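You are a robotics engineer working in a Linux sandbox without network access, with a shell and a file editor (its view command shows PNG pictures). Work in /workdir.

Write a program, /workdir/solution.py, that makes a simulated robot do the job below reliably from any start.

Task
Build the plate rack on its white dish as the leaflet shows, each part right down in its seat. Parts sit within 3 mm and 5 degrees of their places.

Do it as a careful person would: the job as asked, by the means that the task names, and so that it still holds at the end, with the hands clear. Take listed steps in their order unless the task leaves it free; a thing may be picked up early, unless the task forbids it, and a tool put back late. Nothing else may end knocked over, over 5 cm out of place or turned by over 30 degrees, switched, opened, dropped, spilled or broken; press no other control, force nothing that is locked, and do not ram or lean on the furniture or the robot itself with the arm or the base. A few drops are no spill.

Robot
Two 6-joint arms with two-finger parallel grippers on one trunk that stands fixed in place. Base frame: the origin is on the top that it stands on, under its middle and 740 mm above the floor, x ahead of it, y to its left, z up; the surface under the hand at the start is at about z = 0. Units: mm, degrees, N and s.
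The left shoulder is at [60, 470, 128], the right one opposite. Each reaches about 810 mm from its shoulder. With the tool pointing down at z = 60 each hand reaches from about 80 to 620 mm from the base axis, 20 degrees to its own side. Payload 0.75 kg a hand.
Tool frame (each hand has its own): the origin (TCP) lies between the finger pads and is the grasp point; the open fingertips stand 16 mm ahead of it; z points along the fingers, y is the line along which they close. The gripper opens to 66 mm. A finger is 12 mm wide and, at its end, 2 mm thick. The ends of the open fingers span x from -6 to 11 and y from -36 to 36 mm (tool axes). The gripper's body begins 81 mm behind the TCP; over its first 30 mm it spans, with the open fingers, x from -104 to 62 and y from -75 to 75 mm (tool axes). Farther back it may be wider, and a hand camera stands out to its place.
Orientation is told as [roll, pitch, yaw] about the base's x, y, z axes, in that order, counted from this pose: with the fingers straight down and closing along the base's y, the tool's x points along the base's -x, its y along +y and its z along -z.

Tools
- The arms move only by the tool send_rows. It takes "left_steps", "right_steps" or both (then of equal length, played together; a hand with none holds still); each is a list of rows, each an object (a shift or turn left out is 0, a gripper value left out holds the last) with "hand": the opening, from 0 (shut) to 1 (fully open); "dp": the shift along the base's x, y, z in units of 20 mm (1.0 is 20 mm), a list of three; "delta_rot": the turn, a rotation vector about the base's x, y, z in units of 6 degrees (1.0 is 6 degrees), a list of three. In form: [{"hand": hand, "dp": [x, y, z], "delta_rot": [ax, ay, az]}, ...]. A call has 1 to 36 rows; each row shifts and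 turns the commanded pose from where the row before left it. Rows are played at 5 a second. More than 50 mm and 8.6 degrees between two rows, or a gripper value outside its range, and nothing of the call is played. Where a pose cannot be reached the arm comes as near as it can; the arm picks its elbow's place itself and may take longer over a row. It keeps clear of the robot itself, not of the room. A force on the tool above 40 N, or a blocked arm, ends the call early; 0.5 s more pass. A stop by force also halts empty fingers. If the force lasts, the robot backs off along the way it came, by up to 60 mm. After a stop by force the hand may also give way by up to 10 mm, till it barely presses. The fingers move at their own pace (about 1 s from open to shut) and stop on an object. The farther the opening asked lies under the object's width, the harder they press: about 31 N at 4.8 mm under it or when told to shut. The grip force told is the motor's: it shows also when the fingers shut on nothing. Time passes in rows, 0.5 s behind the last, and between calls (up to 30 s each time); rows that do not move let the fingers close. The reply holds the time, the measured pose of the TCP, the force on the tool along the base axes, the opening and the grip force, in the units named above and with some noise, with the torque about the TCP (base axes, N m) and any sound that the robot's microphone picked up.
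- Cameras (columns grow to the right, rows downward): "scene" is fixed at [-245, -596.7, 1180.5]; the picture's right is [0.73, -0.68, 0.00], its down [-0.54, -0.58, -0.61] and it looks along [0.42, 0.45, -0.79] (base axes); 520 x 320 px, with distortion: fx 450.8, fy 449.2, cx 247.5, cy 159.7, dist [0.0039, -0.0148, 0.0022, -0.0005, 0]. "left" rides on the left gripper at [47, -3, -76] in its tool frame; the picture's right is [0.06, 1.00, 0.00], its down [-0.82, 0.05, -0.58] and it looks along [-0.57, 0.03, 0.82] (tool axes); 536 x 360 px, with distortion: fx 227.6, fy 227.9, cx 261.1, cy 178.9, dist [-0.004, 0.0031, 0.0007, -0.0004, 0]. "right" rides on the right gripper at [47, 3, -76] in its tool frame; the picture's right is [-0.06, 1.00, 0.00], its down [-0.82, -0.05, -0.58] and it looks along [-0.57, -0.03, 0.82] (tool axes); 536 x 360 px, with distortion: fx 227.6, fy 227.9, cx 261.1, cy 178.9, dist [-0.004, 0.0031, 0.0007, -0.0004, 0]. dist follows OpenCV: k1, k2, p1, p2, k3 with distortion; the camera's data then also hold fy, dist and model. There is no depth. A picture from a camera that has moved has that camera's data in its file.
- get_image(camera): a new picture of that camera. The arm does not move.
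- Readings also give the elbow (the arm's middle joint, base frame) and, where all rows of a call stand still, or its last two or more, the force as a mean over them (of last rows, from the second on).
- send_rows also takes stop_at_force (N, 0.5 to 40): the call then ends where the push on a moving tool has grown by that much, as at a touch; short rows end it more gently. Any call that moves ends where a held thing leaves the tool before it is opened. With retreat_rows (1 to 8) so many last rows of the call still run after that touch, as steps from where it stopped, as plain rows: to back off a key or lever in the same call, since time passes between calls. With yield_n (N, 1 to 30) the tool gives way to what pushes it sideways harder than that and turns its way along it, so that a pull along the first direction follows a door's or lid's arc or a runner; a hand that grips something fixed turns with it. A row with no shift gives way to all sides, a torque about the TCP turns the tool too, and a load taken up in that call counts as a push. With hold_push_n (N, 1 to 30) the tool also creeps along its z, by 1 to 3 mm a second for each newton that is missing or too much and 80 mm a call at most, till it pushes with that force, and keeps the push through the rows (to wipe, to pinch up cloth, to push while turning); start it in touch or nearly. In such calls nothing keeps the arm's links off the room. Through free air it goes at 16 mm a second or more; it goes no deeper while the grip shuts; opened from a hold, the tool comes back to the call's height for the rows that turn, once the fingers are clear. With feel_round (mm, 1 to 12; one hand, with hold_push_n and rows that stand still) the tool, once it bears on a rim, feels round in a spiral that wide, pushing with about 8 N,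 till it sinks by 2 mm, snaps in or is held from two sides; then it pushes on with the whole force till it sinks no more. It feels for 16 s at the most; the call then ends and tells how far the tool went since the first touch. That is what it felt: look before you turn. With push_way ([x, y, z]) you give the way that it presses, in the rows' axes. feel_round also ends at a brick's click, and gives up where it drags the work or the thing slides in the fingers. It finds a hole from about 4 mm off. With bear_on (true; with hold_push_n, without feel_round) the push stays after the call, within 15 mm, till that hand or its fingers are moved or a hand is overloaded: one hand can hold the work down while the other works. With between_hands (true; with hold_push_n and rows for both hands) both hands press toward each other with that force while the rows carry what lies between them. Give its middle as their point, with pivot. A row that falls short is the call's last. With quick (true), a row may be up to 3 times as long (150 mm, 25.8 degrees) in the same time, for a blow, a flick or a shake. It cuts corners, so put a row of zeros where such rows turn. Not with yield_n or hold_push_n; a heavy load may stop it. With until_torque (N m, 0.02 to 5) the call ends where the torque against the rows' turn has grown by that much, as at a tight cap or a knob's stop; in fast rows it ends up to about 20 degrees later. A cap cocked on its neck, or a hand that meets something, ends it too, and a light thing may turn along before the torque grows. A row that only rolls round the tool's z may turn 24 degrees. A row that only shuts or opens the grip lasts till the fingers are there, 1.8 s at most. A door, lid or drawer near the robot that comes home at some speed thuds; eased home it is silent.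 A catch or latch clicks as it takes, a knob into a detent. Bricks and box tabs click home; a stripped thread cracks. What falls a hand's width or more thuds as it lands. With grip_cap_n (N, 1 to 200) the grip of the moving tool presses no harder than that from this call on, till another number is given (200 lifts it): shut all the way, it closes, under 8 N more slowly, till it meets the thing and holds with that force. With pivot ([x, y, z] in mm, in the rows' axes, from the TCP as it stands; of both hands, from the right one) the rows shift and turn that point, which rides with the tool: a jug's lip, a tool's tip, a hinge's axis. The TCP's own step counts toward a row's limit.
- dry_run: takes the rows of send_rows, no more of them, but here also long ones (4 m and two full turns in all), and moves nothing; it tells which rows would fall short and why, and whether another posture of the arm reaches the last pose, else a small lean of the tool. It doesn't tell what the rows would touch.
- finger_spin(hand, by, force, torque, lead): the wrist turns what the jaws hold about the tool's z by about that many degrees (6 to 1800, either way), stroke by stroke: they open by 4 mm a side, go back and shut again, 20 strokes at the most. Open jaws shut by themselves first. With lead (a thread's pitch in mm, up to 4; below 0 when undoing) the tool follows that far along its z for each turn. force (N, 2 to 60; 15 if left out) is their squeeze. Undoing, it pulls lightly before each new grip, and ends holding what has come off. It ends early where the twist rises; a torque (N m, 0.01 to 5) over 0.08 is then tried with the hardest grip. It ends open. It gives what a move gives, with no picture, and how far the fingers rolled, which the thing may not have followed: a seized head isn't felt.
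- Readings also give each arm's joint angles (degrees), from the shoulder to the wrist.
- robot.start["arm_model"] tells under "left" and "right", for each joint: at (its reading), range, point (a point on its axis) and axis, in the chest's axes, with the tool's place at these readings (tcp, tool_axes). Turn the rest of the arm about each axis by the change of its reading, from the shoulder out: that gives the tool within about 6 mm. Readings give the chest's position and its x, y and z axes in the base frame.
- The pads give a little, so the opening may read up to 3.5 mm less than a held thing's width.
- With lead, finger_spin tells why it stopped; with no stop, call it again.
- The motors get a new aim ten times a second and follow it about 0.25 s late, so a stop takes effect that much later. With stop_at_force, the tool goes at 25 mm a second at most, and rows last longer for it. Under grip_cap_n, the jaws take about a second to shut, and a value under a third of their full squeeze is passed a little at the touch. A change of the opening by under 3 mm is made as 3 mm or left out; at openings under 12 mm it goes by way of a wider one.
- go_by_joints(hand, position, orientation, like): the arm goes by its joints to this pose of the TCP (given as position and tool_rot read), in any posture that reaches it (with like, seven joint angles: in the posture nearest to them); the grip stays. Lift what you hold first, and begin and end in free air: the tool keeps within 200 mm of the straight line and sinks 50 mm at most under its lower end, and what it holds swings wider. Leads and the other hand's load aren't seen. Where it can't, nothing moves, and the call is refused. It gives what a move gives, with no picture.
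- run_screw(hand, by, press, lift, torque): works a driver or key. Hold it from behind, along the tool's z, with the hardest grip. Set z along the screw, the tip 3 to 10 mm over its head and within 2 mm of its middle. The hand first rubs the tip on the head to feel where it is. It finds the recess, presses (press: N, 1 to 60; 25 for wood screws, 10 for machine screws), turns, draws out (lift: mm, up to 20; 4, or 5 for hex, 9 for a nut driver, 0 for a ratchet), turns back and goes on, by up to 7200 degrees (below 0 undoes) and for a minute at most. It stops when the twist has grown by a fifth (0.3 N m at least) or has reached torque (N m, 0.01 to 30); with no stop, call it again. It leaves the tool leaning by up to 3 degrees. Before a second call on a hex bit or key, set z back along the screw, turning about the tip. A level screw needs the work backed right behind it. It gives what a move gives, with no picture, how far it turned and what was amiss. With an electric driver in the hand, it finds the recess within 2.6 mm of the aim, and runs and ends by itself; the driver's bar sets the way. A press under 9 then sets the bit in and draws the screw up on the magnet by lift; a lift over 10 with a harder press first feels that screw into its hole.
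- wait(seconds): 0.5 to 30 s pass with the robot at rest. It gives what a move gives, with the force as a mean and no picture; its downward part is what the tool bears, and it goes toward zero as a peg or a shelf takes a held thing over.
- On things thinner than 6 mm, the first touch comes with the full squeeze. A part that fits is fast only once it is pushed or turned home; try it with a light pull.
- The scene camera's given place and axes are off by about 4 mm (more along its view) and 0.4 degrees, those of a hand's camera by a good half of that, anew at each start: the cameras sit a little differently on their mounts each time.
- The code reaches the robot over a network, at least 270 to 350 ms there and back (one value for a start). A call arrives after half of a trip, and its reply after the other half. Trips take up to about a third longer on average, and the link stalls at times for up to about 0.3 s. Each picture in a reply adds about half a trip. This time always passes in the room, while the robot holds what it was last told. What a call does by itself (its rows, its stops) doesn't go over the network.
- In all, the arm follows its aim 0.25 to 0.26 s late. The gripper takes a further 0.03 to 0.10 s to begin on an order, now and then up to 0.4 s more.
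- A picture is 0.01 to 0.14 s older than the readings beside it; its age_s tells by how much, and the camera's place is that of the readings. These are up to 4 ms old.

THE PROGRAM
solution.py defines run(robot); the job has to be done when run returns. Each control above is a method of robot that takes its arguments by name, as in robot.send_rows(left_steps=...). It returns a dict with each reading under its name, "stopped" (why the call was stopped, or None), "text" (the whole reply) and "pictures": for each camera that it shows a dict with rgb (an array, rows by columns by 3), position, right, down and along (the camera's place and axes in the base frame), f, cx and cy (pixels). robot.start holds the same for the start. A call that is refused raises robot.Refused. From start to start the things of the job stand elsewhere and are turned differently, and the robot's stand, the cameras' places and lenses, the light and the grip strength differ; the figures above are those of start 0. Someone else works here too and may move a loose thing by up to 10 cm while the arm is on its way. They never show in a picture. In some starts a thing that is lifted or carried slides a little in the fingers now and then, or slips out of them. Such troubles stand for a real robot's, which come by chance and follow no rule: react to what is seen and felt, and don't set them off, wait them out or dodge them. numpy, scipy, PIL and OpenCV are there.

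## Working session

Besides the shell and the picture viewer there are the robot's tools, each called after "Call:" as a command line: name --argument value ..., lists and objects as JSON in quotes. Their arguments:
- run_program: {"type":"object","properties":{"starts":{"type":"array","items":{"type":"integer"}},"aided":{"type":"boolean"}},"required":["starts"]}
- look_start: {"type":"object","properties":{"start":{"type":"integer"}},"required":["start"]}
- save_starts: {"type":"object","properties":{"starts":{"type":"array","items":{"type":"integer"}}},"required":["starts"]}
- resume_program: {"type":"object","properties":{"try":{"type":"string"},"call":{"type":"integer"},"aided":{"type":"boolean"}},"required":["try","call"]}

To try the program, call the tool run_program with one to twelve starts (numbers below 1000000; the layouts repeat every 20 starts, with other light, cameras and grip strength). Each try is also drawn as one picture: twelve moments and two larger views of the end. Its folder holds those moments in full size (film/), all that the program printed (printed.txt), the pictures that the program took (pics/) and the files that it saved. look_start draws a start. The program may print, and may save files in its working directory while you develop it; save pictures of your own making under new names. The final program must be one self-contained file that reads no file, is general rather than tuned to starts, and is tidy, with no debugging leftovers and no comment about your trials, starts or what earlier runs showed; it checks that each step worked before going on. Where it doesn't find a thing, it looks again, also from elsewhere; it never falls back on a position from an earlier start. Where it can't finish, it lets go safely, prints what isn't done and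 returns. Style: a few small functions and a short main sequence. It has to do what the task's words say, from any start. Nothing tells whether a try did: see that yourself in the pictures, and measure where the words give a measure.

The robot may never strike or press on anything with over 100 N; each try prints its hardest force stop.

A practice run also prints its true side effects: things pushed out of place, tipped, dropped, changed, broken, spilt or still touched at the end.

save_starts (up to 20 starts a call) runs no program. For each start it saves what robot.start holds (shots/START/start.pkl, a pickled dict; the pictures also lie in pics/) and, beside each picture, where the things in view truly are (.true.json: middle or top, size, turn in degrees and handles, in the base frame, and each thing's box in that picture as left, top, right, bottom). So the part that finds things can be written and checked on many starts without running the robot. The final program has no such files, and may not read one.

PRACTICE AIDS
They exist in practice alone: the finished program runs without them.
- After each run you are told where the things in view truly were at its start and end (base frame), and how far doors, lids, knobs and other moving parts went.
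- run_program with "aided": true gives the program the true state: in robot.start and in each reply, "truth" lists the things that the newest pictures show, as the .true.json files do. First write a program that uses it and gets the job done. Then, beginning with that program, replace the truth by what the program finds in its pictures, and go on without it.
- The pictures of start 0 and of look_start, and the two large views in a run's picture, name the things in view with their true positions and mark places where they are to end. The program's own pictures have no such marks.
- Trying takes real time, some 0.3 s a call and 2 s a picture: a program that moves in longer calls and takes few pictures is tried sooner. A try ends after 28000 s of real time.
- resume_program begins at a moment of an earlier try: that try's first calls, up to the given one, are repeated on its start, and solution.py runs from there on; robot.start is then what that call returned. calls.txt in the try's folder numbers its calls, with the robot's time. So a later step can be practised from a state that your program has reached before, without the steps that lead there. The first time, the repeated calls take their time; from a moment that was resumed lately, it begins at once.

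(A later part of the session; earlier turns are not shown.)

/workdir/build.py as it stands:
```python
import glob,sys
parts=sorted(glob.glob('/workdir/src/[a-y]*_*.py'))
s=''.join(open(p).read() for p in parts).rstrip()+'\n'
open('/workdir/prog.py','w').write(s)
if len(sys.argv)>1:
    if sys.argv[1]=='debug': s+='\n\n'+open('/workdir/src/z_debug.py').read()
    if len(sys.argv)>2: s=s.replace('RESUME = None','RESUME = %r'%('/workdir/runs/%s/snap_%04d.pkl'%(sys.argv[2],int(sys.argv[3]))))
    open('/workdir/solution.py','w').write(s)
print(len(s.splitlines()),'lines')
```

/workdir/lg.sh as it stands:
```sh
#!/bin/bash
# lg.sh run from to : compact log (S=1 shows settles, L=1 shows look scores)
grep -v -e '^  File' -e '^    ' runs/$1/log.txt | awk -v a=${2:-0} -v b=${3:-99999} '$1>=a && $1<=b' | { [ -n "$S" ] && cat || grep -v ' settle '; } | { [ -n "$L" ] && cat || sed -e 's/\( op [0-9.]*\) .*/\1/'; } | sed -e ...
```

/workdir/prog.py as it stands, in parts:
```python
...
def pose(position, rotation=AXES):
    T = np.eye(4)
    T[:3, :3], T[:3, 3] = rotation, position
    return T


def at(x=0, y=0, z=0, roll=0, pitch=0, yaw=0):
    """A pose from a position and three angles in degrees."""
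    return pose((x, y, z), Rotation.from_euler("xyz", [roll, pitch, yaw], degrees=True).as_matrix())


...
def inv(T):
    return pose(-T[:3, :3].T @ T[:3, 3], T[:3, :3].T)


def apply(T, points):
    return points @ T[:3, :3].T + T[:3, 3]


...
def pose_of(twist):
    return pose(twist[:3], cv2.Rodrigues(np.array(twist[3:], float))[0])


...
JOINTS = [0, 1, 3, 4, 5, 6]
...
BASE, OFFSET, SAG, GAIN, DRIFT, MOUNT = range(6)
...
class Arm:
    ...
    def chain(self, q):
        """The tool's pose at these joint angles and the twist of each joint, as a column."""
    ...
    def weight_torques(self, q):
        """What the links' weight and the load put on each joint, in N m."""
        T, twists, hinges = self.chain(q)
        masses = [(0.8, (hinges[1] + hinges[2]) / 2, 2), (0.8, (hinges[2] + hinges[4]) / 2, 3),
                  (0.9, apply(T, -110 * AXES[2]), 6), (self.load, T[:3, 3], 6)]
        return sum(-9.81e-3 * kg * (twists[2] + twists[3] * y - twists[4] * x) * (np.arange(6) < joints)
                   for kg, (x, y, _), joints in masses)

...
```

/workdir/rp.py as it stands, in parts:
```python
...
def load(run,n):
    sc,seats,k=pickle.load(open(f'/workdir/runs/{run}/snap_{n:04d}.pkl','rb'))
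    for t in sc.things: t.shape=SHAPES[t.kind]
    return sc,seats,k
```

View /workdir/v/m.jpg

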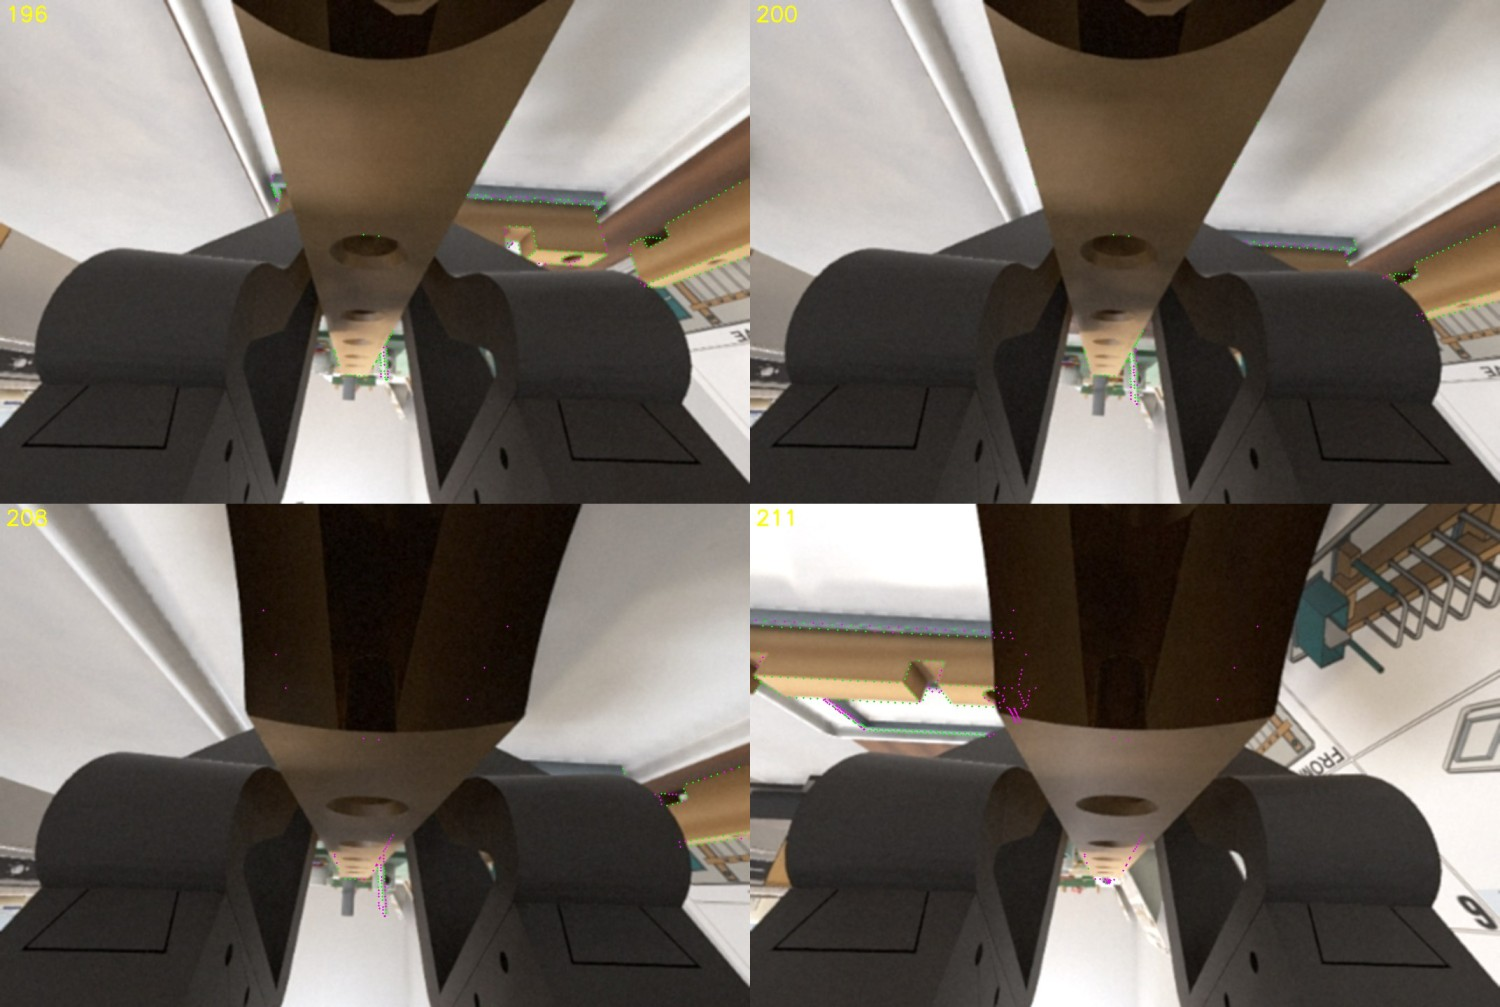

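```bash
cd /workdir; L=1 W=260 ./lg.sh 022_start47 76 175 | grep -v -e guess -e '!!' -e stop_at -e '> ' | cut -c1-250
```

```text
76 220 sink [-0.4 0.1 -0.8 -0.4 0.1 -1.2]
77 222 lower [0.6 -0.1 1.5] 6.8
78 224 lower [0.7 -0.2 1.5] 12.2
79 224 look l [306.5 135.4 49.4 -179.7 10.4 179.8] op 17.5 hoo:58/0.40 bar:97/0.46  bar held [7.2 -0.7 26.6 -179.8 -10.6 179.8] dish: [0.2 138.7 6.3 -0.1 0.2 -0.1] true [306 138 42] yaw 180.0 tilt 0 err [-0.2 0.7 0.3]
79 224 after lower [0.5 0.5]
83 232 look l [292.9 135.3 112.9 -179.3 10 179.8] op 65.9 dis?:91/0.19 hoo:120/0.49 rai:89/0.43 rai:59/0.51 bar:127/0.58  bar [304.5 134.7 21.8 0.1 -0 0.1] dish: [0.4 138.6 6.2 0.1 -0 -0 ] true [306 138 42] yaw 180.0 tilt 0 err [-0.1 0.6 0.2]
83 232 check bar 0.5 0.1 1 lean 0.1
83 232 === move rail 2 left grip 0
83 232 travel room 30 height 102 2
85 240 look l [445 16.2 102.1 -179.7 20 89.5] op 65.9 dis:114/0.27 peg:41/0.45 cup:173/0.30 rai:155/0.66 rai:195/0.53 div:59/0.35 peg:61/0.59  rail [445.3 -4.2 15.6 -0.2 0.2 89.8] dish: [141.2 -0.2 0 -0.2 0.2 89.7] true [446 -1 34] yaw -90.0 tilt 0 e
88 244 look l [443.9 9.6 83.9 179.8 20 89.6] op 27.9 dis:46/0.30 cup?:76/0.20 rai:153/0.64 rai:86/0.56 peg:55/0.55  rail [445.4 -4.2 15.7 -0.2 0.2 89.8] dish: [141.2 -0.3 0.1 -0.2 0.2 89.7] true [446 -1 34] yaw -90.0 tilt 0 err [0.6 0.8 0.1]
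90 248 look l [446 -5.9 40.3 -180 20.4 89.7] op 27.9 cup?:43/0.09 rai:103/0.59 rai:73/0.38  rail [445.4 -4 15.7 -0.2 0.1 89.8] dish: [141.2 -0.1 0.1 -0.3 0.1 89.8] true [446 -1 34] yaw -90.0 tilt 0 err [0.6 1 0.1]
92 252 grasp off [-1.3 0 -1 ] [0 -0 0] op 15.6
94 256 look l [443.7 -4.1 84.1 180 19.8 90 ] op 15.6 dis?:76/0.25 rai:78/0.58 rai:100/0.54 peg:42/0.47  rail held [9 -0.4 21.3 -179.9 -20.1 -179.8] dish: [139.1 1.1 45.5 0.2 0.3 -90.2] true [444 0 79] yaw -90.0 tilt 0 err [0.5 1 0.5]
94 256 travel room 30 height 104 2
96 261 look l [258.2 33.1 146 -179.5 19.8 90.7] op 15.6 dis:77/0.36 rai:78/0.64 bar:70/0.53 rai:132/0.49 div:44/0.39  rail held [9.1 -0.4 21.1 -179.9 -20.1 -179.8] dish: [-46.8 38.5 107.3 -0.2 0.3 -89.7] true [259 37 140] yaw -90.0 tilt 0 err [-0.2 1
98 265 look l [259.3 31.6 99.3 -179.4 20.3 90.1] op 15.6 rai:80/0.58 rai:52/0.47 div:56/0.34  rail held [8.9 -0.5 21 -179.9 -19.8 -179.8] dish: [-45.7 36.7 60.8 -0.3 -0.4 -90.3] true [260 36 94] yaw -90.0 tilt 0 err [-0.1 0.8 0.8]
100 267 look l [257.9 31.8 93.3 -179.5 19.8 90.1] op 15.6 rai:78/0.60 rai:47/0.48 div:56/0.35  rail held [9 -0.5 21 -179.9 -20 -179.8] dish: [-46.7 37.3 54.7 -0.2 0.2 -90.3] true [260 36 87] yaw -90.0 tilt 0 err [-1.2 1.2 1.7]
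101 270 sink [0.5 0.5 -0.4 0.1 0.5 -0.7]
102 274 lower [1.4 -2.7 12.1] 18.6
103 277 lower [1.7 -3.3 12.1] 19.4
104 294 send {'feel_round': 2.5} [': [0.2, -1.2, -0.5]'] [-4.3, 6.0, 10.2]
105 296 felt [4 10.2]
106 314 send {'feel_round': 2.5} [': [-0.1, 2.2, -0.3]'] [-1.1, 0.5, 6.7]
107 315 felt [3.7 10.1]
108 315 look l [260 28.5 70.3 -179.7 20.7 90.4] op 15.6 rai:75/0.55 div:53/0.28  rail held [9.1 -0.5 19.9 -179.8 -20.7 180 ] dish: [-44.5 34 32.7 -0 0 -89.7] true [262 33 66] yaw -90.0 tilt 0 err [-1 1 0.7]
108 315 after lower [5.3 10.6]
110 319 look l [260.9 24.5 112.7 179.9 21.2 89.9] op 15.6 dis:54/0.46 rai:76/0.61 rai:74/0.50 div:53/0.36  rail held [9.1 -0.5 19.8 -179.8 -20.6 179.9] dish: [-43.5 29.8 75.3 0.3 -0.5 -90 ] true [263 29 109] yaw -90.0 tilt 1 err [-1.1 0.9 0.3]
112 322 look l [258.9 30.4 104.3 180 21.3 90 ] op 15.6 rai:76/0.61 rai:63/0.48 div:56/0.41  rail held [9 -0.5 19.8 -179.8 -20.6 179.9] dish: [-45.4 35.6 66.8 0.2 -0.7 -90 ] true [261 34 100] yaw -90.0 tilt 1 err [-1 1.8 0.8]
114 325 look l [258.9 30.7 93.2 -179.7 20.9 89.9] op 15.6 rai:76/0.58 rai:50/0.44 div:56/0.35  rail held [9 -0.5 19.8 -179.8 -20.5 179.9] dish: [-45.6 35.9 55.8 -0.1 -0.4 -90.2] true [261 34 89] yaw -90.0 tilt 0 err [-1 2 0.8]
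115 328 sink [0.7 0.5 -0.3 0.5 0.5 -0.2]
116 332 lower [1.5 -2 11.9] 15.1
117 335 lower [1.4 -3 11.7] 17.1
118 352 send {'feel_round': 2.5} [': [0.4, -0.7, -0.7]'] [-1.1, 2.5, 9.5]
119 353 felt [4.6 9.7]
120 371 send {'feel_round': 2.5} [': [0.2, -0.4, -0.8]'] [-1.4, 0.3, 8.8]
121 372 felt [7.2 11.4]
122 372 look l [260.3 25.2 68.1 -179.8 22.4 89.7] op 15.6 rai:78/0.53 div:53/0.28  rail held [9 -0.5 17.9 -179.6 -22.3 179.6] dish: [-43.9 30.7 32.3 0.1 -0.1 -90.1] true [263 29 66] yaw -90.0 tilt 0 err [-1.5 1.7 0.3]
122 372 after lower [8.4 10.3]
124 376 look l [261.7 21.8 110.5 179.8 23 89.4] op 15.6 dis:64/0.47 rai:78/0.62 bar:42/0.46 rai:74/0.50 div:52/0.40  rail held [9 -0.5 17.8 -179.6 -22.2 179.6] dish: [-42.4 26.9 74.9 0.5 -0.7 -90.2] true [264 25 108] yaw -90.0 tilt 1 err [-1 2.1 0.9]
126 379 look l [258.7 31.5 100.8 -179.7 23 89.9] op 15.6 rai:77/0.60 rai:65/0.42 div:55/0.32  rail held [9 -0.5 17.8 -179.6 -22.2 179.6] dish: [-45.4 36.6 65.1 0.1 -0.7 -89.9] true [261 35 98] yaw -90.0 tilt 1 err [-0.9 1.8 1.1]
128 382 look l [259 32.2 91.2 -179.4 22.4 89.9] op 15.6 rai:77/0.61 rai:50/0.44 div:56/0.36  rail held [9 -0.5 17.8 -179.6 -22.2 179.6] dish: [-45.1 37.5 55.7 -0.2 -0.2 -89.9] true [262 36 89] yaw -90.0 tilt 0 err [-1.6 1.5 0.6]
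129 386 sink [1.3 0.3 -0.1 0.2 0.3 -0.1]
130 387 sink [-1.7 0 -1.1 -1.1 0 -1.2]
131 389 sink [0.4 0.3 -1.9 1 0.3 -2 ]
132 393 lower [1.2 -2.4 11.6] 14.7
133 396 lower [1.5 -3.3 11.4] 16.4
134 413 send {'feel_round': 2.5} [': [0.3, -1.0, -0.6]'] [-1.4, 2.6, 9.3]
135 414 felt [4.7 9.5]
136 432 send {'feel_round': 2.5} [': [0.1, -0.5, -0.8]'] [-3.3, 5.1, 12.7]
137 434 felt [8.3 10.1]
138 434 look l [259.9 24.5 66.4 179.9 23.5 90.3] op 15.4 rai:73/0.44 div:53/0.29  rail held [8.9 -0.5 15.8 -179.8 -23.2 -179.7] dish: [-43.8 29.9 32.6 0.4 -0.3 -89.9] true [263 28 66] yaw -90.0 tilt 0 err [-1.5 2 0.6]
138 434 after lower [9.2 11 ]
140 437 look l [259.9 21.1 108.4 179.6 24.3 89.8] op 15.4 dis:68/0.48 rai:72/0.57 bar:47/0.47 rai:76/0.51 div:48/0.37  rail held [9.1 -0.5 15.9 -179.9 -23.4 -179.7] dish: [-43.7 26.3 74.5 0.6 -0.8 -90.4] true [263 24 108] yaw -90.0 tilt 1 err [-1.4 2
142 441 look l [258.8 29.4 99.2 -180 23.9 90.2] op 15.4 rai:72/0.57 rai:67/0.46 div:53/0.35  rail held [9.1 -0.5 15.9 -179.9 -23.4 -179.7] dish: [-44.9 34.7 65.3 0.3 -0.4 -90.1] true [262 32 99] yaw -90.0 tilt 0 err [-1.5 2.8 0.3]
144 444 look l [258.7 29.2 90.9 -179.6 23.8 90.4] op 15.4 rai:73/0.56 rai:57/0.42 div:50/0.34  rail held [9.1 -0.5 15.9 -179.9 -23.4 -179.7] dish: [-45.1 34.3 56.9 -0 -0.4 -90.1] true [262 32 90] yaw -90.0 tilt 0 err [-1.5 2.4 0.9]
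145 446 sink [-0 0.2 0.1 0.3 0.2 0.6]
146 451 lower [1.8 -1.1 11.7] 17.3
147 453 lower [1.8 -2.7 11.4] 18.4
148 470 send {'feel_round': 2.5} [': [0.3, -1.2, -0.6]'] [-6.3, 9.5, 12.6]
149 472 felt [5.7 8.8]
150 489 send {'feel_round': 2.5} [': [0.2, -1.4, -0.7]'] [-7.4, 9.4, 11.7]
151 491 felt [8.8 9.9]
152 491 look l [259.6 23.6 64.7 -179.5 24.6 90.3] op 15.4 rai:59/0.56 div:53/0.29  rail held [9.2 -0.5 14.2 -179.7 -24.4 -179.8] dish: [-43.9 29.2 32.3 -0 -0.1 -90.1] true [263 27 66] yaw -90.0 tilt 0 err [-1.4 2.3 0.3]
152 491 after lower [9.7 10.3]
154 494 look l [260.2 19.7 109.4 179.8 24.8 89.9] op 15.4 dis:69/0.45 rai:59/0.56 bar:55/0.44 rai:77/0.46 div:44/0.37  rail held [9.2 -0.6 14.1 -179.7 -24.4 -179.8] dish: [-42.6 25.1 77 0.6 -0.3 -90.1] true [264 23 110] yaw -90.0 tilt 1 err [-1.3 2.2
156 498 look l [258.7 31.2 96.5 -179.8 24.9 90.2] op 15.4 rai:59/0.61 rai:65/0.44 div:50/0.35  rail held [9.2 -0.6 14.1 -179.7 -24.4 -179.8] dish: [-44 36.4 64.1 0.3 -0.4 -90 ] true [263 34 97] yaw -90.0 tilt 1 err [-1.6 2.5 1.1]
158 501 look l [258.1 31.3 89.5 -179.5 25 90.2] op 15.4 rai:59/0.61 rai:58/0.37 div:49/0.33  rail held [9.2 -0.6 14.1 -179.7 -24.5 -179.8] dish: [-44.4 36.4 57.1 0 -0.5 -90.2] true [263 35 90] yaw -90.0 tilt 1 err [-1.9 1.5 1.1]
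159 504 sink [0.5 0.4 0 0.2 0.4 -0.5]
160 508 lower [1.5 -3 11.8] 14.6
161 511 lower [1.2 -3.7 12 ] 17.3
162 528 send {'feel_round': 2.5} [': [0.6, -2.0, -0.5]'] [-3.8, 4.9, 9.3]
163 529 felt [6.3 9.6]
164 547 send {'feel_round': 2.5} [': [0.2, -1.3, -0.9]'] [-4.9, 6.8, 7.5]
165 548 felt [11.1 9.6]
166 548 look l [257.8 21.2 63.5 -178.8 25.6 89.8] op 15.2 rai:50/0.47 rai:42/0.42 div:54/0.30  rail held [9.2 -0.7 12.4 -179.2 -25.7 179.5] dish: [-44.4 26.9 32.6 -0.4 0.2 -90.1] true [263 24 66] yaw -90.0 tilt 0 err [-1.8 2.8 0.6]
166 548 after lower [12 10.8]
168 552 look l [258.8 18.6 107.2 -179.2 25.9 89.5] op 15.2 dis:73/0.43 rai:51/0.57 bar:58/0.45 rai:74/0.46 div:47/0.36  rail held [9.3 -0.8 12.2 -179.1 -25.7 179.4] dish: [-42.9 23.8 76.5 -0.1 -0.2 -90.2] true [265 21 109] yaw -90.0 tilt 1 err [-2.4 
170 555 look l [254.8 29.6 96.1 -179.3 26.4 89.5] op 15.2 dis:44/0.46 rai:50/0.62 rai:65/0.48 div:48/0.35  rail held [9.2 -0.8 12.3 -179.1 -25.6 179.4] dish: [-46.8 34.6 65.3 0 -0.7 -90.2] true [261 33 98] yaw -90.0 tilt 1 err [-2.3 1.8 1.3]
172 558 look l [255.1 31 87.2 -179.3 25.8 89.4] op 15.2 rai:50/0.62 rai:60/0.42 div:51/0.33  rail held [9.2 -0.7 12.3 -179.1 -25.6 179.5] dish: [-46.4 36.1 56.5 0 -0.1 -90.2] true [261 34 90] yaw -90.0 tilt 0 err [-1.9 2.2 0.5]
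173 561 sink [-0.2 0.4 0.8 0 0.4 0.2]
174 565 lower [1.5 -3.3 11.2] 16.1
175 568 lower [1.6 -3.7 11.4] 15.7
```

```bash
cd /workdir; cat > st.py <<'E'
import sys,re,glob
# per insert: sequence of l(ower ok) / f(eel) / x (failed try)
kinds=sys.argv[1].split(',')
for pat in sys.argv[2:]:
  for f in sorted(glob.glob(f'runs/{pat}*/log.txt')):
    out=[];cur=None
    for l in open(f):
        w=l.split()
        if '=== move' in l: cur=[w[4][:3]+(w[5] if w[5][0]!='[' else '*')+w[-3][0]+':'] ; out.append(cur) if w[4] in kinds else 0
        elif cur is None: pass
        elif ' felt ' in l: cur.append('f')
        elif 'after lower' in l:
            a=float(l.replace(']',' ').split()[-1]); cur.append('.' if a<5 else 'x%d'%a)
        elif 'SETBACK' in l: cur.append('!S')
    print(f.split('/')[1],' '.join(''.join(c) for c in out))
E
python st.py bar,rail,cup 020 021 022; python st.py hoop,peg,divider 022
```

```text
020_start31 
021_start31 
022_start40 bar0l:. bar1l:. rai2r:fx11fx10fx11. rai3r:f. cup14r:f.
022_start41 bar0l:f. bar1l:. rai2r:. rai3r:f. cup14r:x5f.
022_start42 bar0l:. bar1l:. rai2r:. rai3r:. cup14r:.
022_start43 bar0l:. bar1l:x5x5x6x5. rai2r:. rai3r:. cup14r:.
022_start44 bar0l:. bar1l:. rai2r:f. rai3r:fx10f. cup14r:.
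022_start45 bar0l:. bar1l:. rai2r:ff. rai3r:. cup14r:.
022_start47 bar0l:f. bar1l:. rai2l:ffx10ffx10ffx11ffx10ffx10ffx10ffx10ff!S rai2l:f. rai3r:. cup14r:f.
022_start48 bar0l:x6. bar1l:. rai2r:. rai3r:f. cup14r:.
022_start50 bar0l:. bar1l:. rai2r:ffx10fx11f. rai3r:f. cup14r:f.
022_start53 bar0l:. bar1l:f. rai2r:. rai3r:!S rai3r:fx14ff.
022_start54 bar0l:. bar*l:!S bar*l:. bar1l:. rai2r:ffx12ff. rai3r:. cup14r:f.
022_start55 bar0l:f. bar1l:x6. rai2r:. rai3r:fff!S rai3r:. cup14r:.
022_start40 hoo4l:. hoo5l:. hoo6l:. hoo7l:.!S hoo7l: hoo8l:. hoo9l:. peg13r:. peg10l:. peg13r:x18. peg11l:. peg12r:. peg13r:. div15r:.
022_start41 hoo4l:. hoo5l:. hoo6l:. hoo7l:. hoo8l:. hoo9l:. hoo4r: peg13r:. peg10l:. peg13r:. peg11l:x18x18. peg12r:. peg13r:. hoo5l: div15r:.
022_start42 hoo4l:. hoo5l:. hoo6l:. hoo7l:. hoo8l:. hoo9l:. peg13r:. peg10l:x16. peg13r:. peg11l:. peg12r:. peg13r:. div15r:.
022_start43 hoo4l:. hoo5l:. hoo6l:. hoo7l:. hoo8l:. hoo9l:. peg13r:. peg10l:. peg13r:. peg11l:. peg12r:. peg13r:x18. div15r:.
022_start44 hoo4l:. hoo5l:. hoo6l:. hoo7l:. hoo8l:. hoo9l:. peg13r:. peg10l:. peg13r:. peg11l:x19x18. peg12r:. peg13r:. div15r:.
022_start45 hoo4l:. hoo5l:. hoo6l:. hoo7l:. hoo8l:. hoo9l:. peg13r:. peg10l:. peg13r:x19x18x20x18x20. peg11l:x19x19. peg12r:. peg13r:x18x18x19. div15r:.
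022_start47 hoo4l:. hoo5l:. hoo6l:. hoo7l:. hoo8l:. hoo9l:. peg13r:. peg10l:. peg13r:. peg11l:x19x18. peg12r:. peg13r:. div15r:.
022_start48 hoo4l:. hoo5l:. hoo6l:. hoo7l:. hoo8l:.!S hoo8l: hoo9l:. peg13r:. peg10l:. peg13r:. peg11l:. peg12r:. peg13r:. div15r:.
022_start50 hoo4l:. hoo5l:. hoo6l:. hoo7l:. hoo8l:. hoo9l:. peg13r:. peg10l:x18. peg13r:. peg11l:. peg12r:. peg13r:. div15r:.
022_start53 hoo4l:. hoo5l:. hoo6l:. hoo7l:. hoo8l:. hoo9l:x5. peg13r:x18. peg10l:. peg13r:!S peg13r:. peg11l:. peg12r:!S peg12r:. peg13r:.
022_start54 hoo4l:. hoo5l:. hoo6l:. hoo7l:. hoo8l:. hoo9l:. hoo5l: hoo5l: peg13r:. peg10l:. peg13r:. peg11l:. peg12r:. peg13r:. div15r:.
022_start55 hoo4l:. hoo5l:. hoo6l:. hoo7l:. hoo8l:. hoo9l:. peg13r:. peg10l:. peg13r:x17. peg11l:. peg12r:. peg13r:. div15r:.
```

```bash
cd /workdir; cat > st2.py <<'E'
import sys,re,glob
for pat in sys.argv[2:]:
  for f in sorted(glob.glob(f'runs/{pat}*/log.txt')):
    on=False;last=''
    for l in open(f):
        l=re.sub(r' +',' ',l).replace('[ ','[');w=l.split()
        if '=== move' in l: on=w[4]==sys.argv[1]; n=0; on and print('\n'+f.split('/')[1][4:],w[0],w[5],w[-3][0],end=': ')
        if not on: continue
        if ' held ' in l: last=l[l.index('dish:')+6:].split(']')[0].split()[:2],l[l.index('err')+4:].strip()
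        if ' sink ' in l: sink=l[l.index('['):].strip().split()[:2]; pre=last; fresh=True
        if w[2:3]==['lower'] and fresh: print('\n   sink',*sink,'err',pre[1],'low',l[l.index('['):].strip(),end=' '); fresh=False
        if 'feel_round' in l: print('F',re.findall(r'touch: (\[.*?\])',l)[0] if 'touch' in l else '',end=' ')
        if 'after lower' in l: print('=>',*last[0],l[l.index('['):].strip(),end='')
E
python st2.py rail 022_start4[0-58] 022_start5
```

```text
start40 82 2 r: 
   sink [-0. -1.1 err [-1.1 -1.9 0.8] low [0.2 4. 12.6] 16.0 F [0.3, -6.6, -0.2] => [-45.2 37.2 [2.1 11. ]
   sink [-0.3 -0.3 err [-1.7 -2.2 -0. ] low [0.3 3.1 11.9] 13.6 F [0.3, -5.7, 0.1] => [-44.6 37.3 [2.6 10.3]
   sink [-0. 0.1 err [-0.5 -2.1 0.8] low [1.2 4.8 12.8] 10.7 F [0.2, 1.5, 0.0] => [-44.5 46.9 [8.2 11.1]
   sink [-0. -0.2 err [-1.3 -1.9 1.2] low [0.3 -1.2 2.4] 8.7 => [-45.4 38.9 [0.8 1.6]
start40 153 3 r: 
   sink [-0.3 0.4 err [-0.5 -2.9 1. ] low [-0.1 0.2 11.5] 15.8 Traceback (most recent call last):
  File "/workdir/st2.py", line 9, in <module>
    if ' held ' in l: last=l[l.index('dish:')+6:].split(']')[0].split()[:2],l[l.index('err')+4:].strip()
                             ~~~~~~~^^^^^^^^^
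ValueError: substring not found
```

```bash
cd /workdir; sed -i "s/if ' held ' in l:/if ' held ' in l and 'err' in l:/" st2.py; python st2.py rail 022_start4[0-58] 022_start5
```

```text
start40 82 2 r: 
   sink [-0. -1.1 err [-1.1 -1.9 0.8] low [0.2 4. 12.6] 16.0 F [0.3, -6.6, -0.2] => [-45.2 37.2 [2.1 11. ]
   sink [-0.3 -0.3 err [-1.7 -2.2 -0. ] low [0.3 3.1 11.9] 13.6 F [0.3, -5.7, 0.1] => [-44.6 37.3 [2.6 10.3]
   sink [-0. 0.1 err [-0.5 -2.1 0.8] low [1.2 4.8 12.8] 10.7 F [0.2, 1.5, 0.0] => [-44.5 46.9 [8.2 11.1]
   sink [-0. -0.2 err [-1.3 -1.9 1.2] low [0.3 -1.2 2.4] 8.7 => [-45.4 38.9 [0.8 1.6]
start40 153 3 r: 
   sink [-0.3 0.4 err [-0.5 -2.9 1. ] low [-0.1 0.2 11.5] 15.8 F [-0.7, -1.8, -9.3] => [46.6 38.4 [1. 0.9]
start41 88 2 r: 
   sink [-0.1 -0.4 err [-0.9 0. 1.7] low [0.4 0.3 3.1] 5.9 => [-44.9 40.1 [1.5 2. ]
start41 117 3 r: 
   sink [0.5 -0.2 err [-0.1 -0.8 1.1] low [0. 0.6 11.8] 14.9 F [-0.8, -1.3, -9.0] => [46.6 38.4 [0.6 0.6]
start42 85 2 r: 
   sink [-0.2 0.2 err [-0.3 -0.5 0.8] low [1.1 0.3 2.7] 3.9 => [-45.9 39.3 [0.8 1.1]
start42 112 3 r: 
   sink [0.1 0.2 err [1.1 -0.9 0.9] low [-0.2 1.8 11.9] 13.6 => [45.6 38.8 [0.3 1.1]
start43 123 2 r: 
   sink [0.1 -0.7 err [-1.4 -0.3 1.9] low [0.8 0.5 3.8] 9.6 => [-45.2 38.9 [1.3 1.5]
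start43 150 3 r: 
   sink [-0.7 -0.5 err [-0.4 -1.5 0.8] low [0.5 -0.2 3.1] 3.5 => [46.2 38.8 [0.2 0.7]
start44 79 2 r: 
   sink [-0.6 0.4 err [-1.2 -1.5 2.1] low [0.8 0.8 12.3] 17.0 F [-0.9, -1.6, -9.1] => [-45.6 38.2 [0.6 1.2]
start44 106 3 r: 
   sink [0. 0.3 err [0.7 -0.7 1.1] low [0.7 2.5 12.3] 12.5 F [0.0, -3.5, -0.6] => [47.2 39.1 [1.3 10.9]
   sink [0.7 0.3 err [0.1 -1.8 1.6] low [0.5 1. 11.8] 17.9 F [-1.1, -1.6, -9.1] => [46.5 38.6 [0.2 0.9]
start45 86 2 r: 
   sink [-0.1 0.2 err [-0.7 -0.9 1.4] low [0.1 1.1 11.9] 17.9 F [-1.0, -2.4, -9.8] F [-2.2, 0.8, -0.7] => [-47.1 39.7 [1.6 1.5]
start45 117 3 r: 
   sink [-0.6 -0.1 err [1.5 -2.5 1.4] low [-0.5 1. 6.7] 11.4 => [46.2 39.9 [1. 1.1]
start48 93 2 r: 
   sink [-0.2 -0.4 err [-1.1 -0.6 1.5] low [1.2 0.3 12. ] 17.2 => [-45.7 39.7 [1.1 1.5]
start48 120 3 r: 
   sink [-0.5 -0.5 err [-0.2 -1.8 0.7] low [0.4 -0.3 12.2] 16.2 F [-0.9, -1.5, -9.2] => [45.9 38.5 [0.6 1.4]
start50 82 2 r: 
   sink [0.3 -0.4 err [-0.4 -1.3 0.8] low [0.2 2.3 15.4] 18.3 F [0.4, -5.4, -0.9] F [-1.5, -5.3, -1.9] => [-45.2 31.7 [6.9 10.7]
   sink [-0.3 -0.5 err [-0.7 -2. 0.7] low [1.1 2.5 12.6] 12.5 F [0.3, -4.2, -0.4] => [-44.6 38.9 [1.2 11. ]
   sink [0.5 0.2 err [-0.7 -1. 0.6] low [0.8 0.6 11.5] 17.0 F [-0.8, -1.3, -9.1] => [-45.7 37.5 [1.1 0.8]
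start50 137 3 r: 
   sink [-0.8 0.6 err [0.6 -1.7 1.4] low [1. 1.9 12.7] 15.1 F [0.1, -4.1, -10.6] => [46.8 37.8 [1.1 0.9]
start53 80 2 r: 
   sink [-0.3 -0.4 err [0. -0.9 0.7] low [1.2 -0.6 2.1] 4.3 => [-44.5 38.6 [1.1 0.2]
start53 105 3 r: 
start53 129 3 r: 
   sink [0.1 -0.8 err [-0.4 -0.8 1.2] low [1. -0.4 14.2] 15.5 F [-0.2, -1.0, -4.3] => [47.2 39.8 [2.4 14.8]
   sink [-0.8 0.3 err [-2.2 -0.5 1.1] low [1.9 0.5 13. ] 14.1 F [-4.1, -0.8, -7.4] F [-1.2, -0.6, -3.8] => [45.8 40. [1.2 0.7]
start54 120 2 r: 
   sink [0. -0.6 err [-0.8 -0.7 1.2] low [1.1 3. 12.2] 12.4 F [0.5, -3.6, -0.3] F [0.2, -1.8, -0.8] => [-44.8 39.7 [1.4 12.3]
   sink [-0.2 0. err [-1.4 -1.6 1.1] low [0.7 0.2 11.8] 16.1 F [-1.0, -1.1, -9.1] F [-1.7, -2.5, -0.7] => [-47.3 35.8 [3.3 1.3]
start54 169 3 r: 
   sink [0.1 -0. err [-0.1 -0.8 1.3] low [0.5 -0.9 2.4] 5.7 => [46.4 39. [0.3 1.2]
start55 99 2 r: 
   sink [-1.3 -1.1 err [-0.8 -0.5 1.9] low [0.6 0.9 3.3] 3.5 => [-45.1 38.2 [1. 1.3]
start55 128 3 r: 
   sink [0.9 -1.9 err [0. -1.4 0.6] low [2.1 1. 15.9] 16.8 F [-4.2, -5.0, -4.4] F [-0.1, 3.9, -10.7] F [-1.6, 0.0, -0.8] 
start55 175 3 r: 
   sink [-0. -0.2 err [-0.3 -1.2 1.2] low [-0.5 -0.2 2.7] 2.2 => [46. 38.7 [0.5 0.9]
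```

```bash
cd /workdir; cat > st3.py <<'E'
import sys,re,glob
for pat in sys.argv[2:]:
  for f in sorted(glob.glob(f'runs/{pat}*/log.txt')):
    on=False;last='';out=''
    for l in open(f):
        l=re.sub(r' +',' ',l).replace('[ ','[');w=l.split()
        if '=== move' in l:
            if on and 'X' in out: print(out)
            on=w[4]==sys.argv[1]; out=' '.join([f.split('/')[1][4:],w[0],w[5],w[-3][0]])
        if not on: continue
        if ' held ' in l and 'err' in l: last=l[l.index('dish:')+6:].split(']')[0].split(),l[l.index('err')+4:].strip(),l[l.index('true')+5:].split(']')[0]
        if ' sink ' in l: sink=l[l.index('['):].strip().split()[:2]; pre=last; fresh=True
        if ' entered ' in l:
            if fresh: out+='\n   sink %s %s err %s in'%(*sink,pre[1]); fresh=False
            out+=' '+l[l.index('['):].strip()
        if 'after lower' in l: out+=' => %s true %s %s'%(' '.join(last[0][:2]+last[0][3:5]),last[2],'X' if float(l.replace(']',' ').split()[-1])>5 else '')
E
python st3.py peg 022_
```

```text
start40 449 13 r
   sink [1. -0.4 err [-1.6 -1.8 0.9] in [0.8 19. ] 1.6 [3.4 18.1] 7.1 => [-79.2 -60.9 -0.4 1. true [228. -58. 115. X
   sink [0.3 -1. err [-2.4 -2.7 0.8] in [1.2 19.2] 3.1 [0.6 14.2] 2.3 [0.7 10. ] 1.0 => [-79.6 -61.6 0.2 0.6 true [228. -59. 97. 
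start41 445 11 l
   sink [0.1 -0. err [-0.1 0.1 0.7] in [0.4 18.6] 1.1 [2.7 17.9] 8.6 => [-78.2 137.9 -0.1 1.2 true [229. 137. 115. X
   sink [-0.1 0.3 err [-0.1 0.5 1.2] in [1.2 18.8] 5.9 => [-77.8 137.7 -0.1 0.4 true [228. 138. 115. X
   sink [0.7 0.2 err [-0.3 0.4 0.6] in [1.4 18. ] 3.0 [0.9 14.2] 2.1 [1.4 10.4] 2.1 => [-78.9 138.7 0.3 0.1 true [227. 138. 97. 
start42 356 10 l
   sink [0.6 0. err [1.2 0.1 0.9] in [0.8 19.1] 3.6 [2.2 17.7] 4.1 => [80.4 139.2 -0.2 0.1 true [385. 140. 112. X
   sink [-0.3 -0.2 err [0.9 0.2 0.4] in [1.8 19.2] 3.8 [1.6 14.9] 0.8 [1.5 9.8] 1.5 => [79.9 140.3 -0. -0.2 true [384. 140. 99. 
start43 505 13 r
   sink [-0.4 -0.4 err [-1.8 0.2 1.1] in [0.8 19.1] 4.0 [2.4 18.6] 7.9 => [-79.5 -59.9 0.4 1. true [228. -59. 115. X
   sink [0.1 -0.2 err [-1.6 0.1 1.6] in [0.7 18.6] 1.5 [0.3 14.7] 1.9 [0.1 11.5] 0.5 => [-80.1 -61.4 0.2 -0.1 true [227. -62. 97. 
start44 432 11 l
   sink [-0.1 -0.6 err [-0.4 -0.3 0.3] in [2.9 19.7] 5.2 => [-78.7 137.7 -0.4 0.3 true [228. 138. 115. X
   sink [-0.8 -0.1 err [-1. -0.7 1.1] in [0.8 18.6] 4.4 => [-79.8 139.7 0.1 0.6 true [227. 140. 115. X
   sink [0.4 -0.8 err [-0.8 -1.3 1.1] in [0.4 17.8] 1.2 [0.6 14.8] 1.4 [0.6 10.8] 1.1 => [-79.8 140. 0.2 0.3 true [227. 141. 97. 
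start45 409 13 r
   sink [1.3 -0.6 err [0.5 -1.8 1.8] in [1.2 19. ] 4.8 => [-79.1 -59.8 -0.1 -0.4 true [226. -59. 115. X
   sink [0.2 -1.8 err [0.2 -1.4 1.4] in [1.1 19.4] 0.1 [2.6 18.9] 4.8 => [-79.1 -59.6 -0.1 -0.1 true [226. -58. 115. X
   sink [0.6 -0. err [0.1 -1.2 1.6] in [2.4 19.8] 4.5 => [-78.8 -58.8 -0.2 -0.2 true [226. -57. 116. X
   sink [0.2 -0.9 err [0.1 -1.6 0.9] in [0.7 18.7] 5.3 => [-79.4 -62.1 -0.1 0.4 true [226. -60. 115. X
   sink [0.1 0.1 err [-0.2 -0.8 1.3] in [2.2 19.9] 6.4 => [-78.3 -59.5 0.1 -0.1 true [227. -58. 116. X
   sink [0. -0.1 err [0.1 -1.4 1.5] in [1.5 18.4] 2.3 [1.1 15.2] 1.2 [1.5 10.8] 1.5 => [-79.8 -60.9 -0.3 0. true [225. -60. 97. 
start45 484 11 l
   sink [-0.4 1.1 err [1. -0.7 0.9] in [0.6 18.8] 5.1 => [-79.3 138.5 -0.4 0.9 true [226. 139. 115. X
   sink [-0. 1.1 err [0.3 -0.5 0.9] in [1.4 19.3] 5.5 => [-78.6 138.1 0.1 1. true [226. 137. 116. X
   sink [0.6 1. err [0.8 -0.5 0.9] in [2.5 16.5] 0.7 [1.6 14.7] 0.0 [1.2 11.1] 1.9 => [-80.2 139.2 -0.1 0.7 true [225. 139. 97. 
start45 562 13 r
   sink [-0.1 -0. err [0.3 -0.4 1.2] in [0.7 18.6] 4.6 => [-79.2 -60.4 0.3 -0.5 true [226. -60. 115. X
   sink [0.8 -0.3 err [0.1 -0.4 1.9] in [1.2 19.4] 2.8 [3.5 18.5] 10.1 => [-79.4 -60.1 0.1 1. true [227. -58. 115. X
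   sink [-0.4 -0.7 err [-0.4 -1.4 1.5] in [2.3 19.9] 5.8 => [-80. -59. 0.2 -0.1 true [226. -58. 116. X
   sink [0.3 0. err [0.3 -1.3 0.9] in [1.1 17.4] 2.0 [1.1 14.3] 1.0 [1.2 10.6] 1.6 => [-79.9 -61.4 0.1 -0. true [226. -60. 97. 
start47 551 11 l
   sink [-0.5 -0.6 err [-2.5 3.2 1. ] in [1.7 19.2] 6.4 => [-79. 138.5 0.1 0.7 true [229. 135. 115. X
   sink [0.7 -0.4 err [-2.5 3.2 1. ] in [0.2 18.2] 6.0 => [-80.1 138.9 -0. 0.8 true [228. 135. 115. X
   sink [0.8 -0.4 err [-2.8 3.2 1.2] in [1.3 16.1] 1.1 [1.6 13.3] -0.1 [1.8 11. ] 1.3 => [-80.1 138.3 -0.2 0.5 true [228. 135. 97. 
start50 380 10 l
   sink [-0.2 -0.7 err [0.4 -0.4 1.1] in [0.7 18.8] 4.1 => [81.4 139.8 0.3 -0.1 true [387. 140. 115. X
   sink [0.1 0.4 err [0.1 -1.6 0.4] in [1.4 19.1] 2.2 [0.9 14.3] -0.2 [0.6 11.1] 0.9 => [81.4 139.5 0.5 0.2 true [386. 140. 97. 
start53 369 13 r
   sink [0.8 0.1 err [-0.8 -0.9 0.5] in [0.5 18.4] 5.6 => [-79.6 -60.5 -0.2 -0.4 true [227. -59. 115. X
   sink [0.1 0.3 err [-1.9 -0.9 0.8] in [0.5 18.8] 3.8 [0.8 14.9] 1.0 [0.5 10.2] 2.4 => [-80.1 -61.5 -0.2 0.8 true [227. -60. 98. 
start55 462 13 r
   sink [0.8 -0.2 err [-1.8 -0.2 1.9] in [2.4 18.4] 7.1 => [-80.5 -61.6 -0. 0.6 true [227. -61. 113. X
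   sink [-0.3 -0.5 err [-1.8 -0.7 1.5] in [0.5 18.1] 0.6 [0.9 15.2] 2.0 [0.3 11.4] 1.1 => [-80.4 -61.2 -0. 0.4 true [227. -61. 97. 
```

```bash
cd /workdir; export OMP_NUM_THREADS=1; python build.py; cat > t20.py <<'E'
import pickle,glob,numpy as np
from prog import *
np.set_printoptions(suppress=True,linewidth=200,precision=1)
for d in sorted(glob.glob('runs/022_*')):
    sc=pickle.load(open(sorted(glob.glob(d+'/snap_*'))[-1],'rb'));a=sc.arms[0]
    R=pickle.load(open(d+'/rec.pkl','rb'));out=[]
    for n,(name,kw,o) in enumerate(R,1):
        if 'left_steps' in kw:
            q=np.radians(o['left_joint angles'])[JOINTS];e=a.error;foot=pose(a.hinges[0])
            h=apply(foot@pose_of(e[BASE])@inv(foot),np.array(a.chain(q+e[OFFSET]+e[SAG]*a.weight_torques(q)+e[GAIN]*(q-a.zero))[2]))
            rel=apply(at(305.5,0,16)@inv(sc.board),h)
            out.append((round(h[2,1]),round(rel[2,1]),round(o['left_elbow'][1]),n,'B' if o['stopped'] and 'blocked' in o['stopped'] else '',o['left_ft_force'][:2]))
    out.sort(reverse=True);print(d[-2:],np.degrees(a.error[OFFSET]),out[:3],[x for x in out if x[4]])
E
python t20.py
```

```text
1588 lines
40 [-0.4  0.8 -1.8 -2.1  1.4  3.1] [(520, 521, 515, 657, '', [1.6, -0.6]), (518, 520, 514, 591, '', [2.4, 0.0]), (517, 518, 513, 450, '', [1.8, -0.5])] []
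41 [-0.9  0.5 -1.1 -0.3  0.5  3.7] [(510, 513, 512, 417, '', [1.0, -1.8]), (510, 512, 511, 575, '', [1.3, -0.4]), (510, 512, 511, 553, '', [1.5, 0.0])] []
42 [ 0.8  0.7 -1.  -2.5 -0.8 -1.5] [(522, 522, 513, 574, '', [2.0, -0.4]), (521, 521, 513, 395, '', [1.8, -0.6]), (520, 520, 512, 451, '', [1.6, -1.6])] []
43 [ 1.1  0.5 -1.  -2.   0.8  0.1] [(522, 523, 513, 477, '', [1.0, -0.7]), (522, 522, 513, 607, '', [2.8, -1.6]), (522, 522, 513, 423, '', [1.7, -0.8])] []
44 [ 0.   0.9 -1.2  0.8 -0.8  1.7] [(519, 520, 515, 609, '', [1.8, -0.6]), (519, 520, 514, 403, '', [1.9, -1.3]), (518, 519, 514, 546, '', [0.7, -1.2])] []
45 [ 0.1  0.5 -0.7  2.4 -0.1 -2.7] [(530, 533, 520, 689, '', [1.1, -0.4]), (529, 533, 520, 628, '', [0.7, -0.2]), (527, 530, 517, 534, '', [1.3, 0.2])] []
47 [ 4.1  0.4 -0.5  5.   1.6 -2.4] [(532, 538, 520, 714, '', [2.5, -0.6]), (532, 538, 520, 655, '', [2.0, -1.0]), (532, 538, 519, 598, '', [1.0, -1.0])] []
48 [-0.5 -0.2 -1.4  1.   1.6  4. ] [(527, 530, 519, 455, '', [1.0, -1.7]), (527, 529, 519, 399, '', [0.8, -1.0]), (526, 528, 518, 581, '', [2.0, -0.8])] []
50 [-0.8  0.9 -0.9  2.2  0.7  2. ] [(520, 524, 516, 474, '', [1.9, -0.7]), (520, 524, 516, 418, '', [2.0, -0.9]), (519, 523, 515, 348, '', [0.7, -1.1])] []
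53 [ 0.7  0.  -0.9  4.  -0.4 -1.3] [(546, 549, 522, 365, '', [7.7, -4.6]), (545, 548, 521, 435, '', [7.8, -4.9]), (544, 547, 520, 563, 'B', [-0.3, 0.7])] [(544, 547, 520, 563, 'B', [-0.3, 0.7]), (543, 546, 520, 506, 'B', [-1.3, 1.6])]
54 [-1.   0.3 -0.2  1.5 -1.2  1.4] [(526, 528, 511, 55, '', [0.8, 0.2]), (524, 527, 512, 476, '', [2.2, -0.9]), (523, 526, 512, 654, '', [2.0, -1.1])] [(522, 525, 508, 57, 'B', [0.6, -0.1])]
55 [-0.2  1.1 -0.7  2.3 -1.  -1.1] [(522, 523, 516, 650, '', [0.9, -0.9]), (520, 521, 515, 463, '', [1.5, -1.4]), (520, 521, 514, 588, '', [1.6, 0.4])] []
```

```bash
cd /workdir; python - <<'E'
import pickle,numpy as np
np.set_printoptions(suppress=True,linewidth=200,precision=1)
R=pickle.load(open('runs/022_start54/rec.pkl','rb'))
for n in (54,55,57,58):
    name,kw,o=R[n-1];print(n,o['left_joint angles'],o['left_elbow'],o['left_ft_force'],o['left_ft_torque'])
print([ (np.round(np.array(r['dp'])*20,1).tolist(),np.round(np.array(r['delta_rot'])*6,1).tolist()) for r in R[56][1]['left_steps'][:9]])
st=pickle.load(open('shots/14/start.pkl','rb'));m=st['arm_model']['left']
for k in m: print(k,np.array(m[k]).tolist())
R=pickle.load(open('runs/017_start14/rec.pkl','rb'))
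for n in (738,739,740):
    name,kw,o=R[n-1];print(n,name,o.get('left_position'),o.get('left_tool_rot'),o.get('left_joint angles'))
E
grep -n -i blocked runs/022_start54/calls.txt | head -3; ls runs/022_start54/film runs/022_start54/pics | head -40
```

```text
54 [0.9, 31.2, 0.0, 51.7, 20.8, 101.3, -72.4] [266.1, 467.1, 353.9] [6.8, -1.1, 1.3] [0.06, 0.08, -0.01]
55 [-11.3, 32.0, 0.0, 79.1, 28.8, 77.9, -109.8] [264.9, 511.0, 350.9] [0.8, 0.2, 1.4] [-0.03, 0.08, -0.03]
57 [-11.2, 28.6, 0.0, 71.5, 28.6, 87.4, -104.1] [251.9, 507.9, 363.0] [0.6, -0.1, 1.0] [-0.01, 0.04, -0.02]
58 [12.7, 12.9, 0.0, 74.1, -11.2, 95.4, -80.5] [181.8, 442.1, 406.9] [4.0, -1.4, 2.0] [-0.04, 0.03, -0.01]
[([0.2, -0.7, 10.4], [0.1, -0.5, -0.2]), ([2.5, 0.5, 18.3], [0.1, -0.6, 0.1]), ([1.9, 0.5, 24.9], [0.1, -0.6, 0.1]), ([-0.1, 0.2, 24.9], [0.1, -0.2, 0.1]), ([-1.8, 0.1, 23.0], [0.1, 0.0, 0.1]), ([-2.6, 0.1, 19.4], [0.2, 0.1, 0.1]), ([-2.3, 0.1, 12.8], [0.2, 0.0, 0.1]), ([-0.9, 0.0, 4.5], [0.1, 0.0, 0.0]), ([-2.2, -3.0, -1.5], [0.7, 0.6, -0.2])]
at [50.6, 8.6, 0.0, 79.85, 0.09, 92.56, 50.32]
range [[-175.0, 175.0], [-104.0, 70.0], [0.0, 0.0], [2.0, 178.0], [-175.0, 175.0], [-105.0, 126.0], [-175.0, 175.0]]
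point [[60.0, 470.0, -48.0], [60.0, 470.0, 0.0], [60.0, 470.0, 0.0], [125.9, 389.8, 287.8], [252.8, 235.3, 293.1], [316.2, 158.1, 295.8], [314.9, 159.4, 191.1]]
axis [[0.0, 0.0, -1.0], [0.7727, 0.6348, 0.0], [0.0, 0.0, 0.0], [0.7727, 0.6348, 0.0], [-0.6345, 0.7724, -0.027], [0.7727, 0.6347, -0.0015], [0.0124, -0.0127, 0.9998]]
slides [False, False, False, False, False, False, False]
tcp [313.8, 160.6, 96.1]
tool_axes [[-0.9999, 0.0041, 0.0116], [0.0043, 0.9999, 0.0126], [-0.0116, 0.0127, -0.9999]]
738 send_rows [307.4, 120.9, 158.8] [22.7, -0.2, -0.7] [60.0, 27.9, 0.0, 66.4, -11.9, 105.2, 58.2]
739 send_rows [312.7, 121.4, 161.9] [23.9, -3.1, -65.1] [64.9, 11.8, 0.0, 90.7, -24.7, 75.7, 6.3]
740 send_rows [300.1, 114.2, 160.0] [22.3, -7.2, -81.2] [64.8, 6.0, 0.0, 98.8, -21.7, 63.6, -7.3]
runs/022_start54/film:
00_0s.png
01_45s.png
02_107s.png
03_157s.png
04_271s.png
05_387s.png
06_502s.png
07_703s.png
08_964s.png
09_1259s.png
10_1399s.png
11_1576s.png

runs/022_start54/pics:
000_left.json
000_left.png
000_right.json
000_right.png
000_scene.json
000_scene.png
004_left.json
004_left.png
006_left.json
006_left.png
009_left.json
009_left.png
012_left.json
012_left.png
014_left.json
014_left.png
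017_left.json
017_left.png
021_right.json
021_right.png
024_right.json
024_right.png
026_right.json
026_right.png
029_right.json
```

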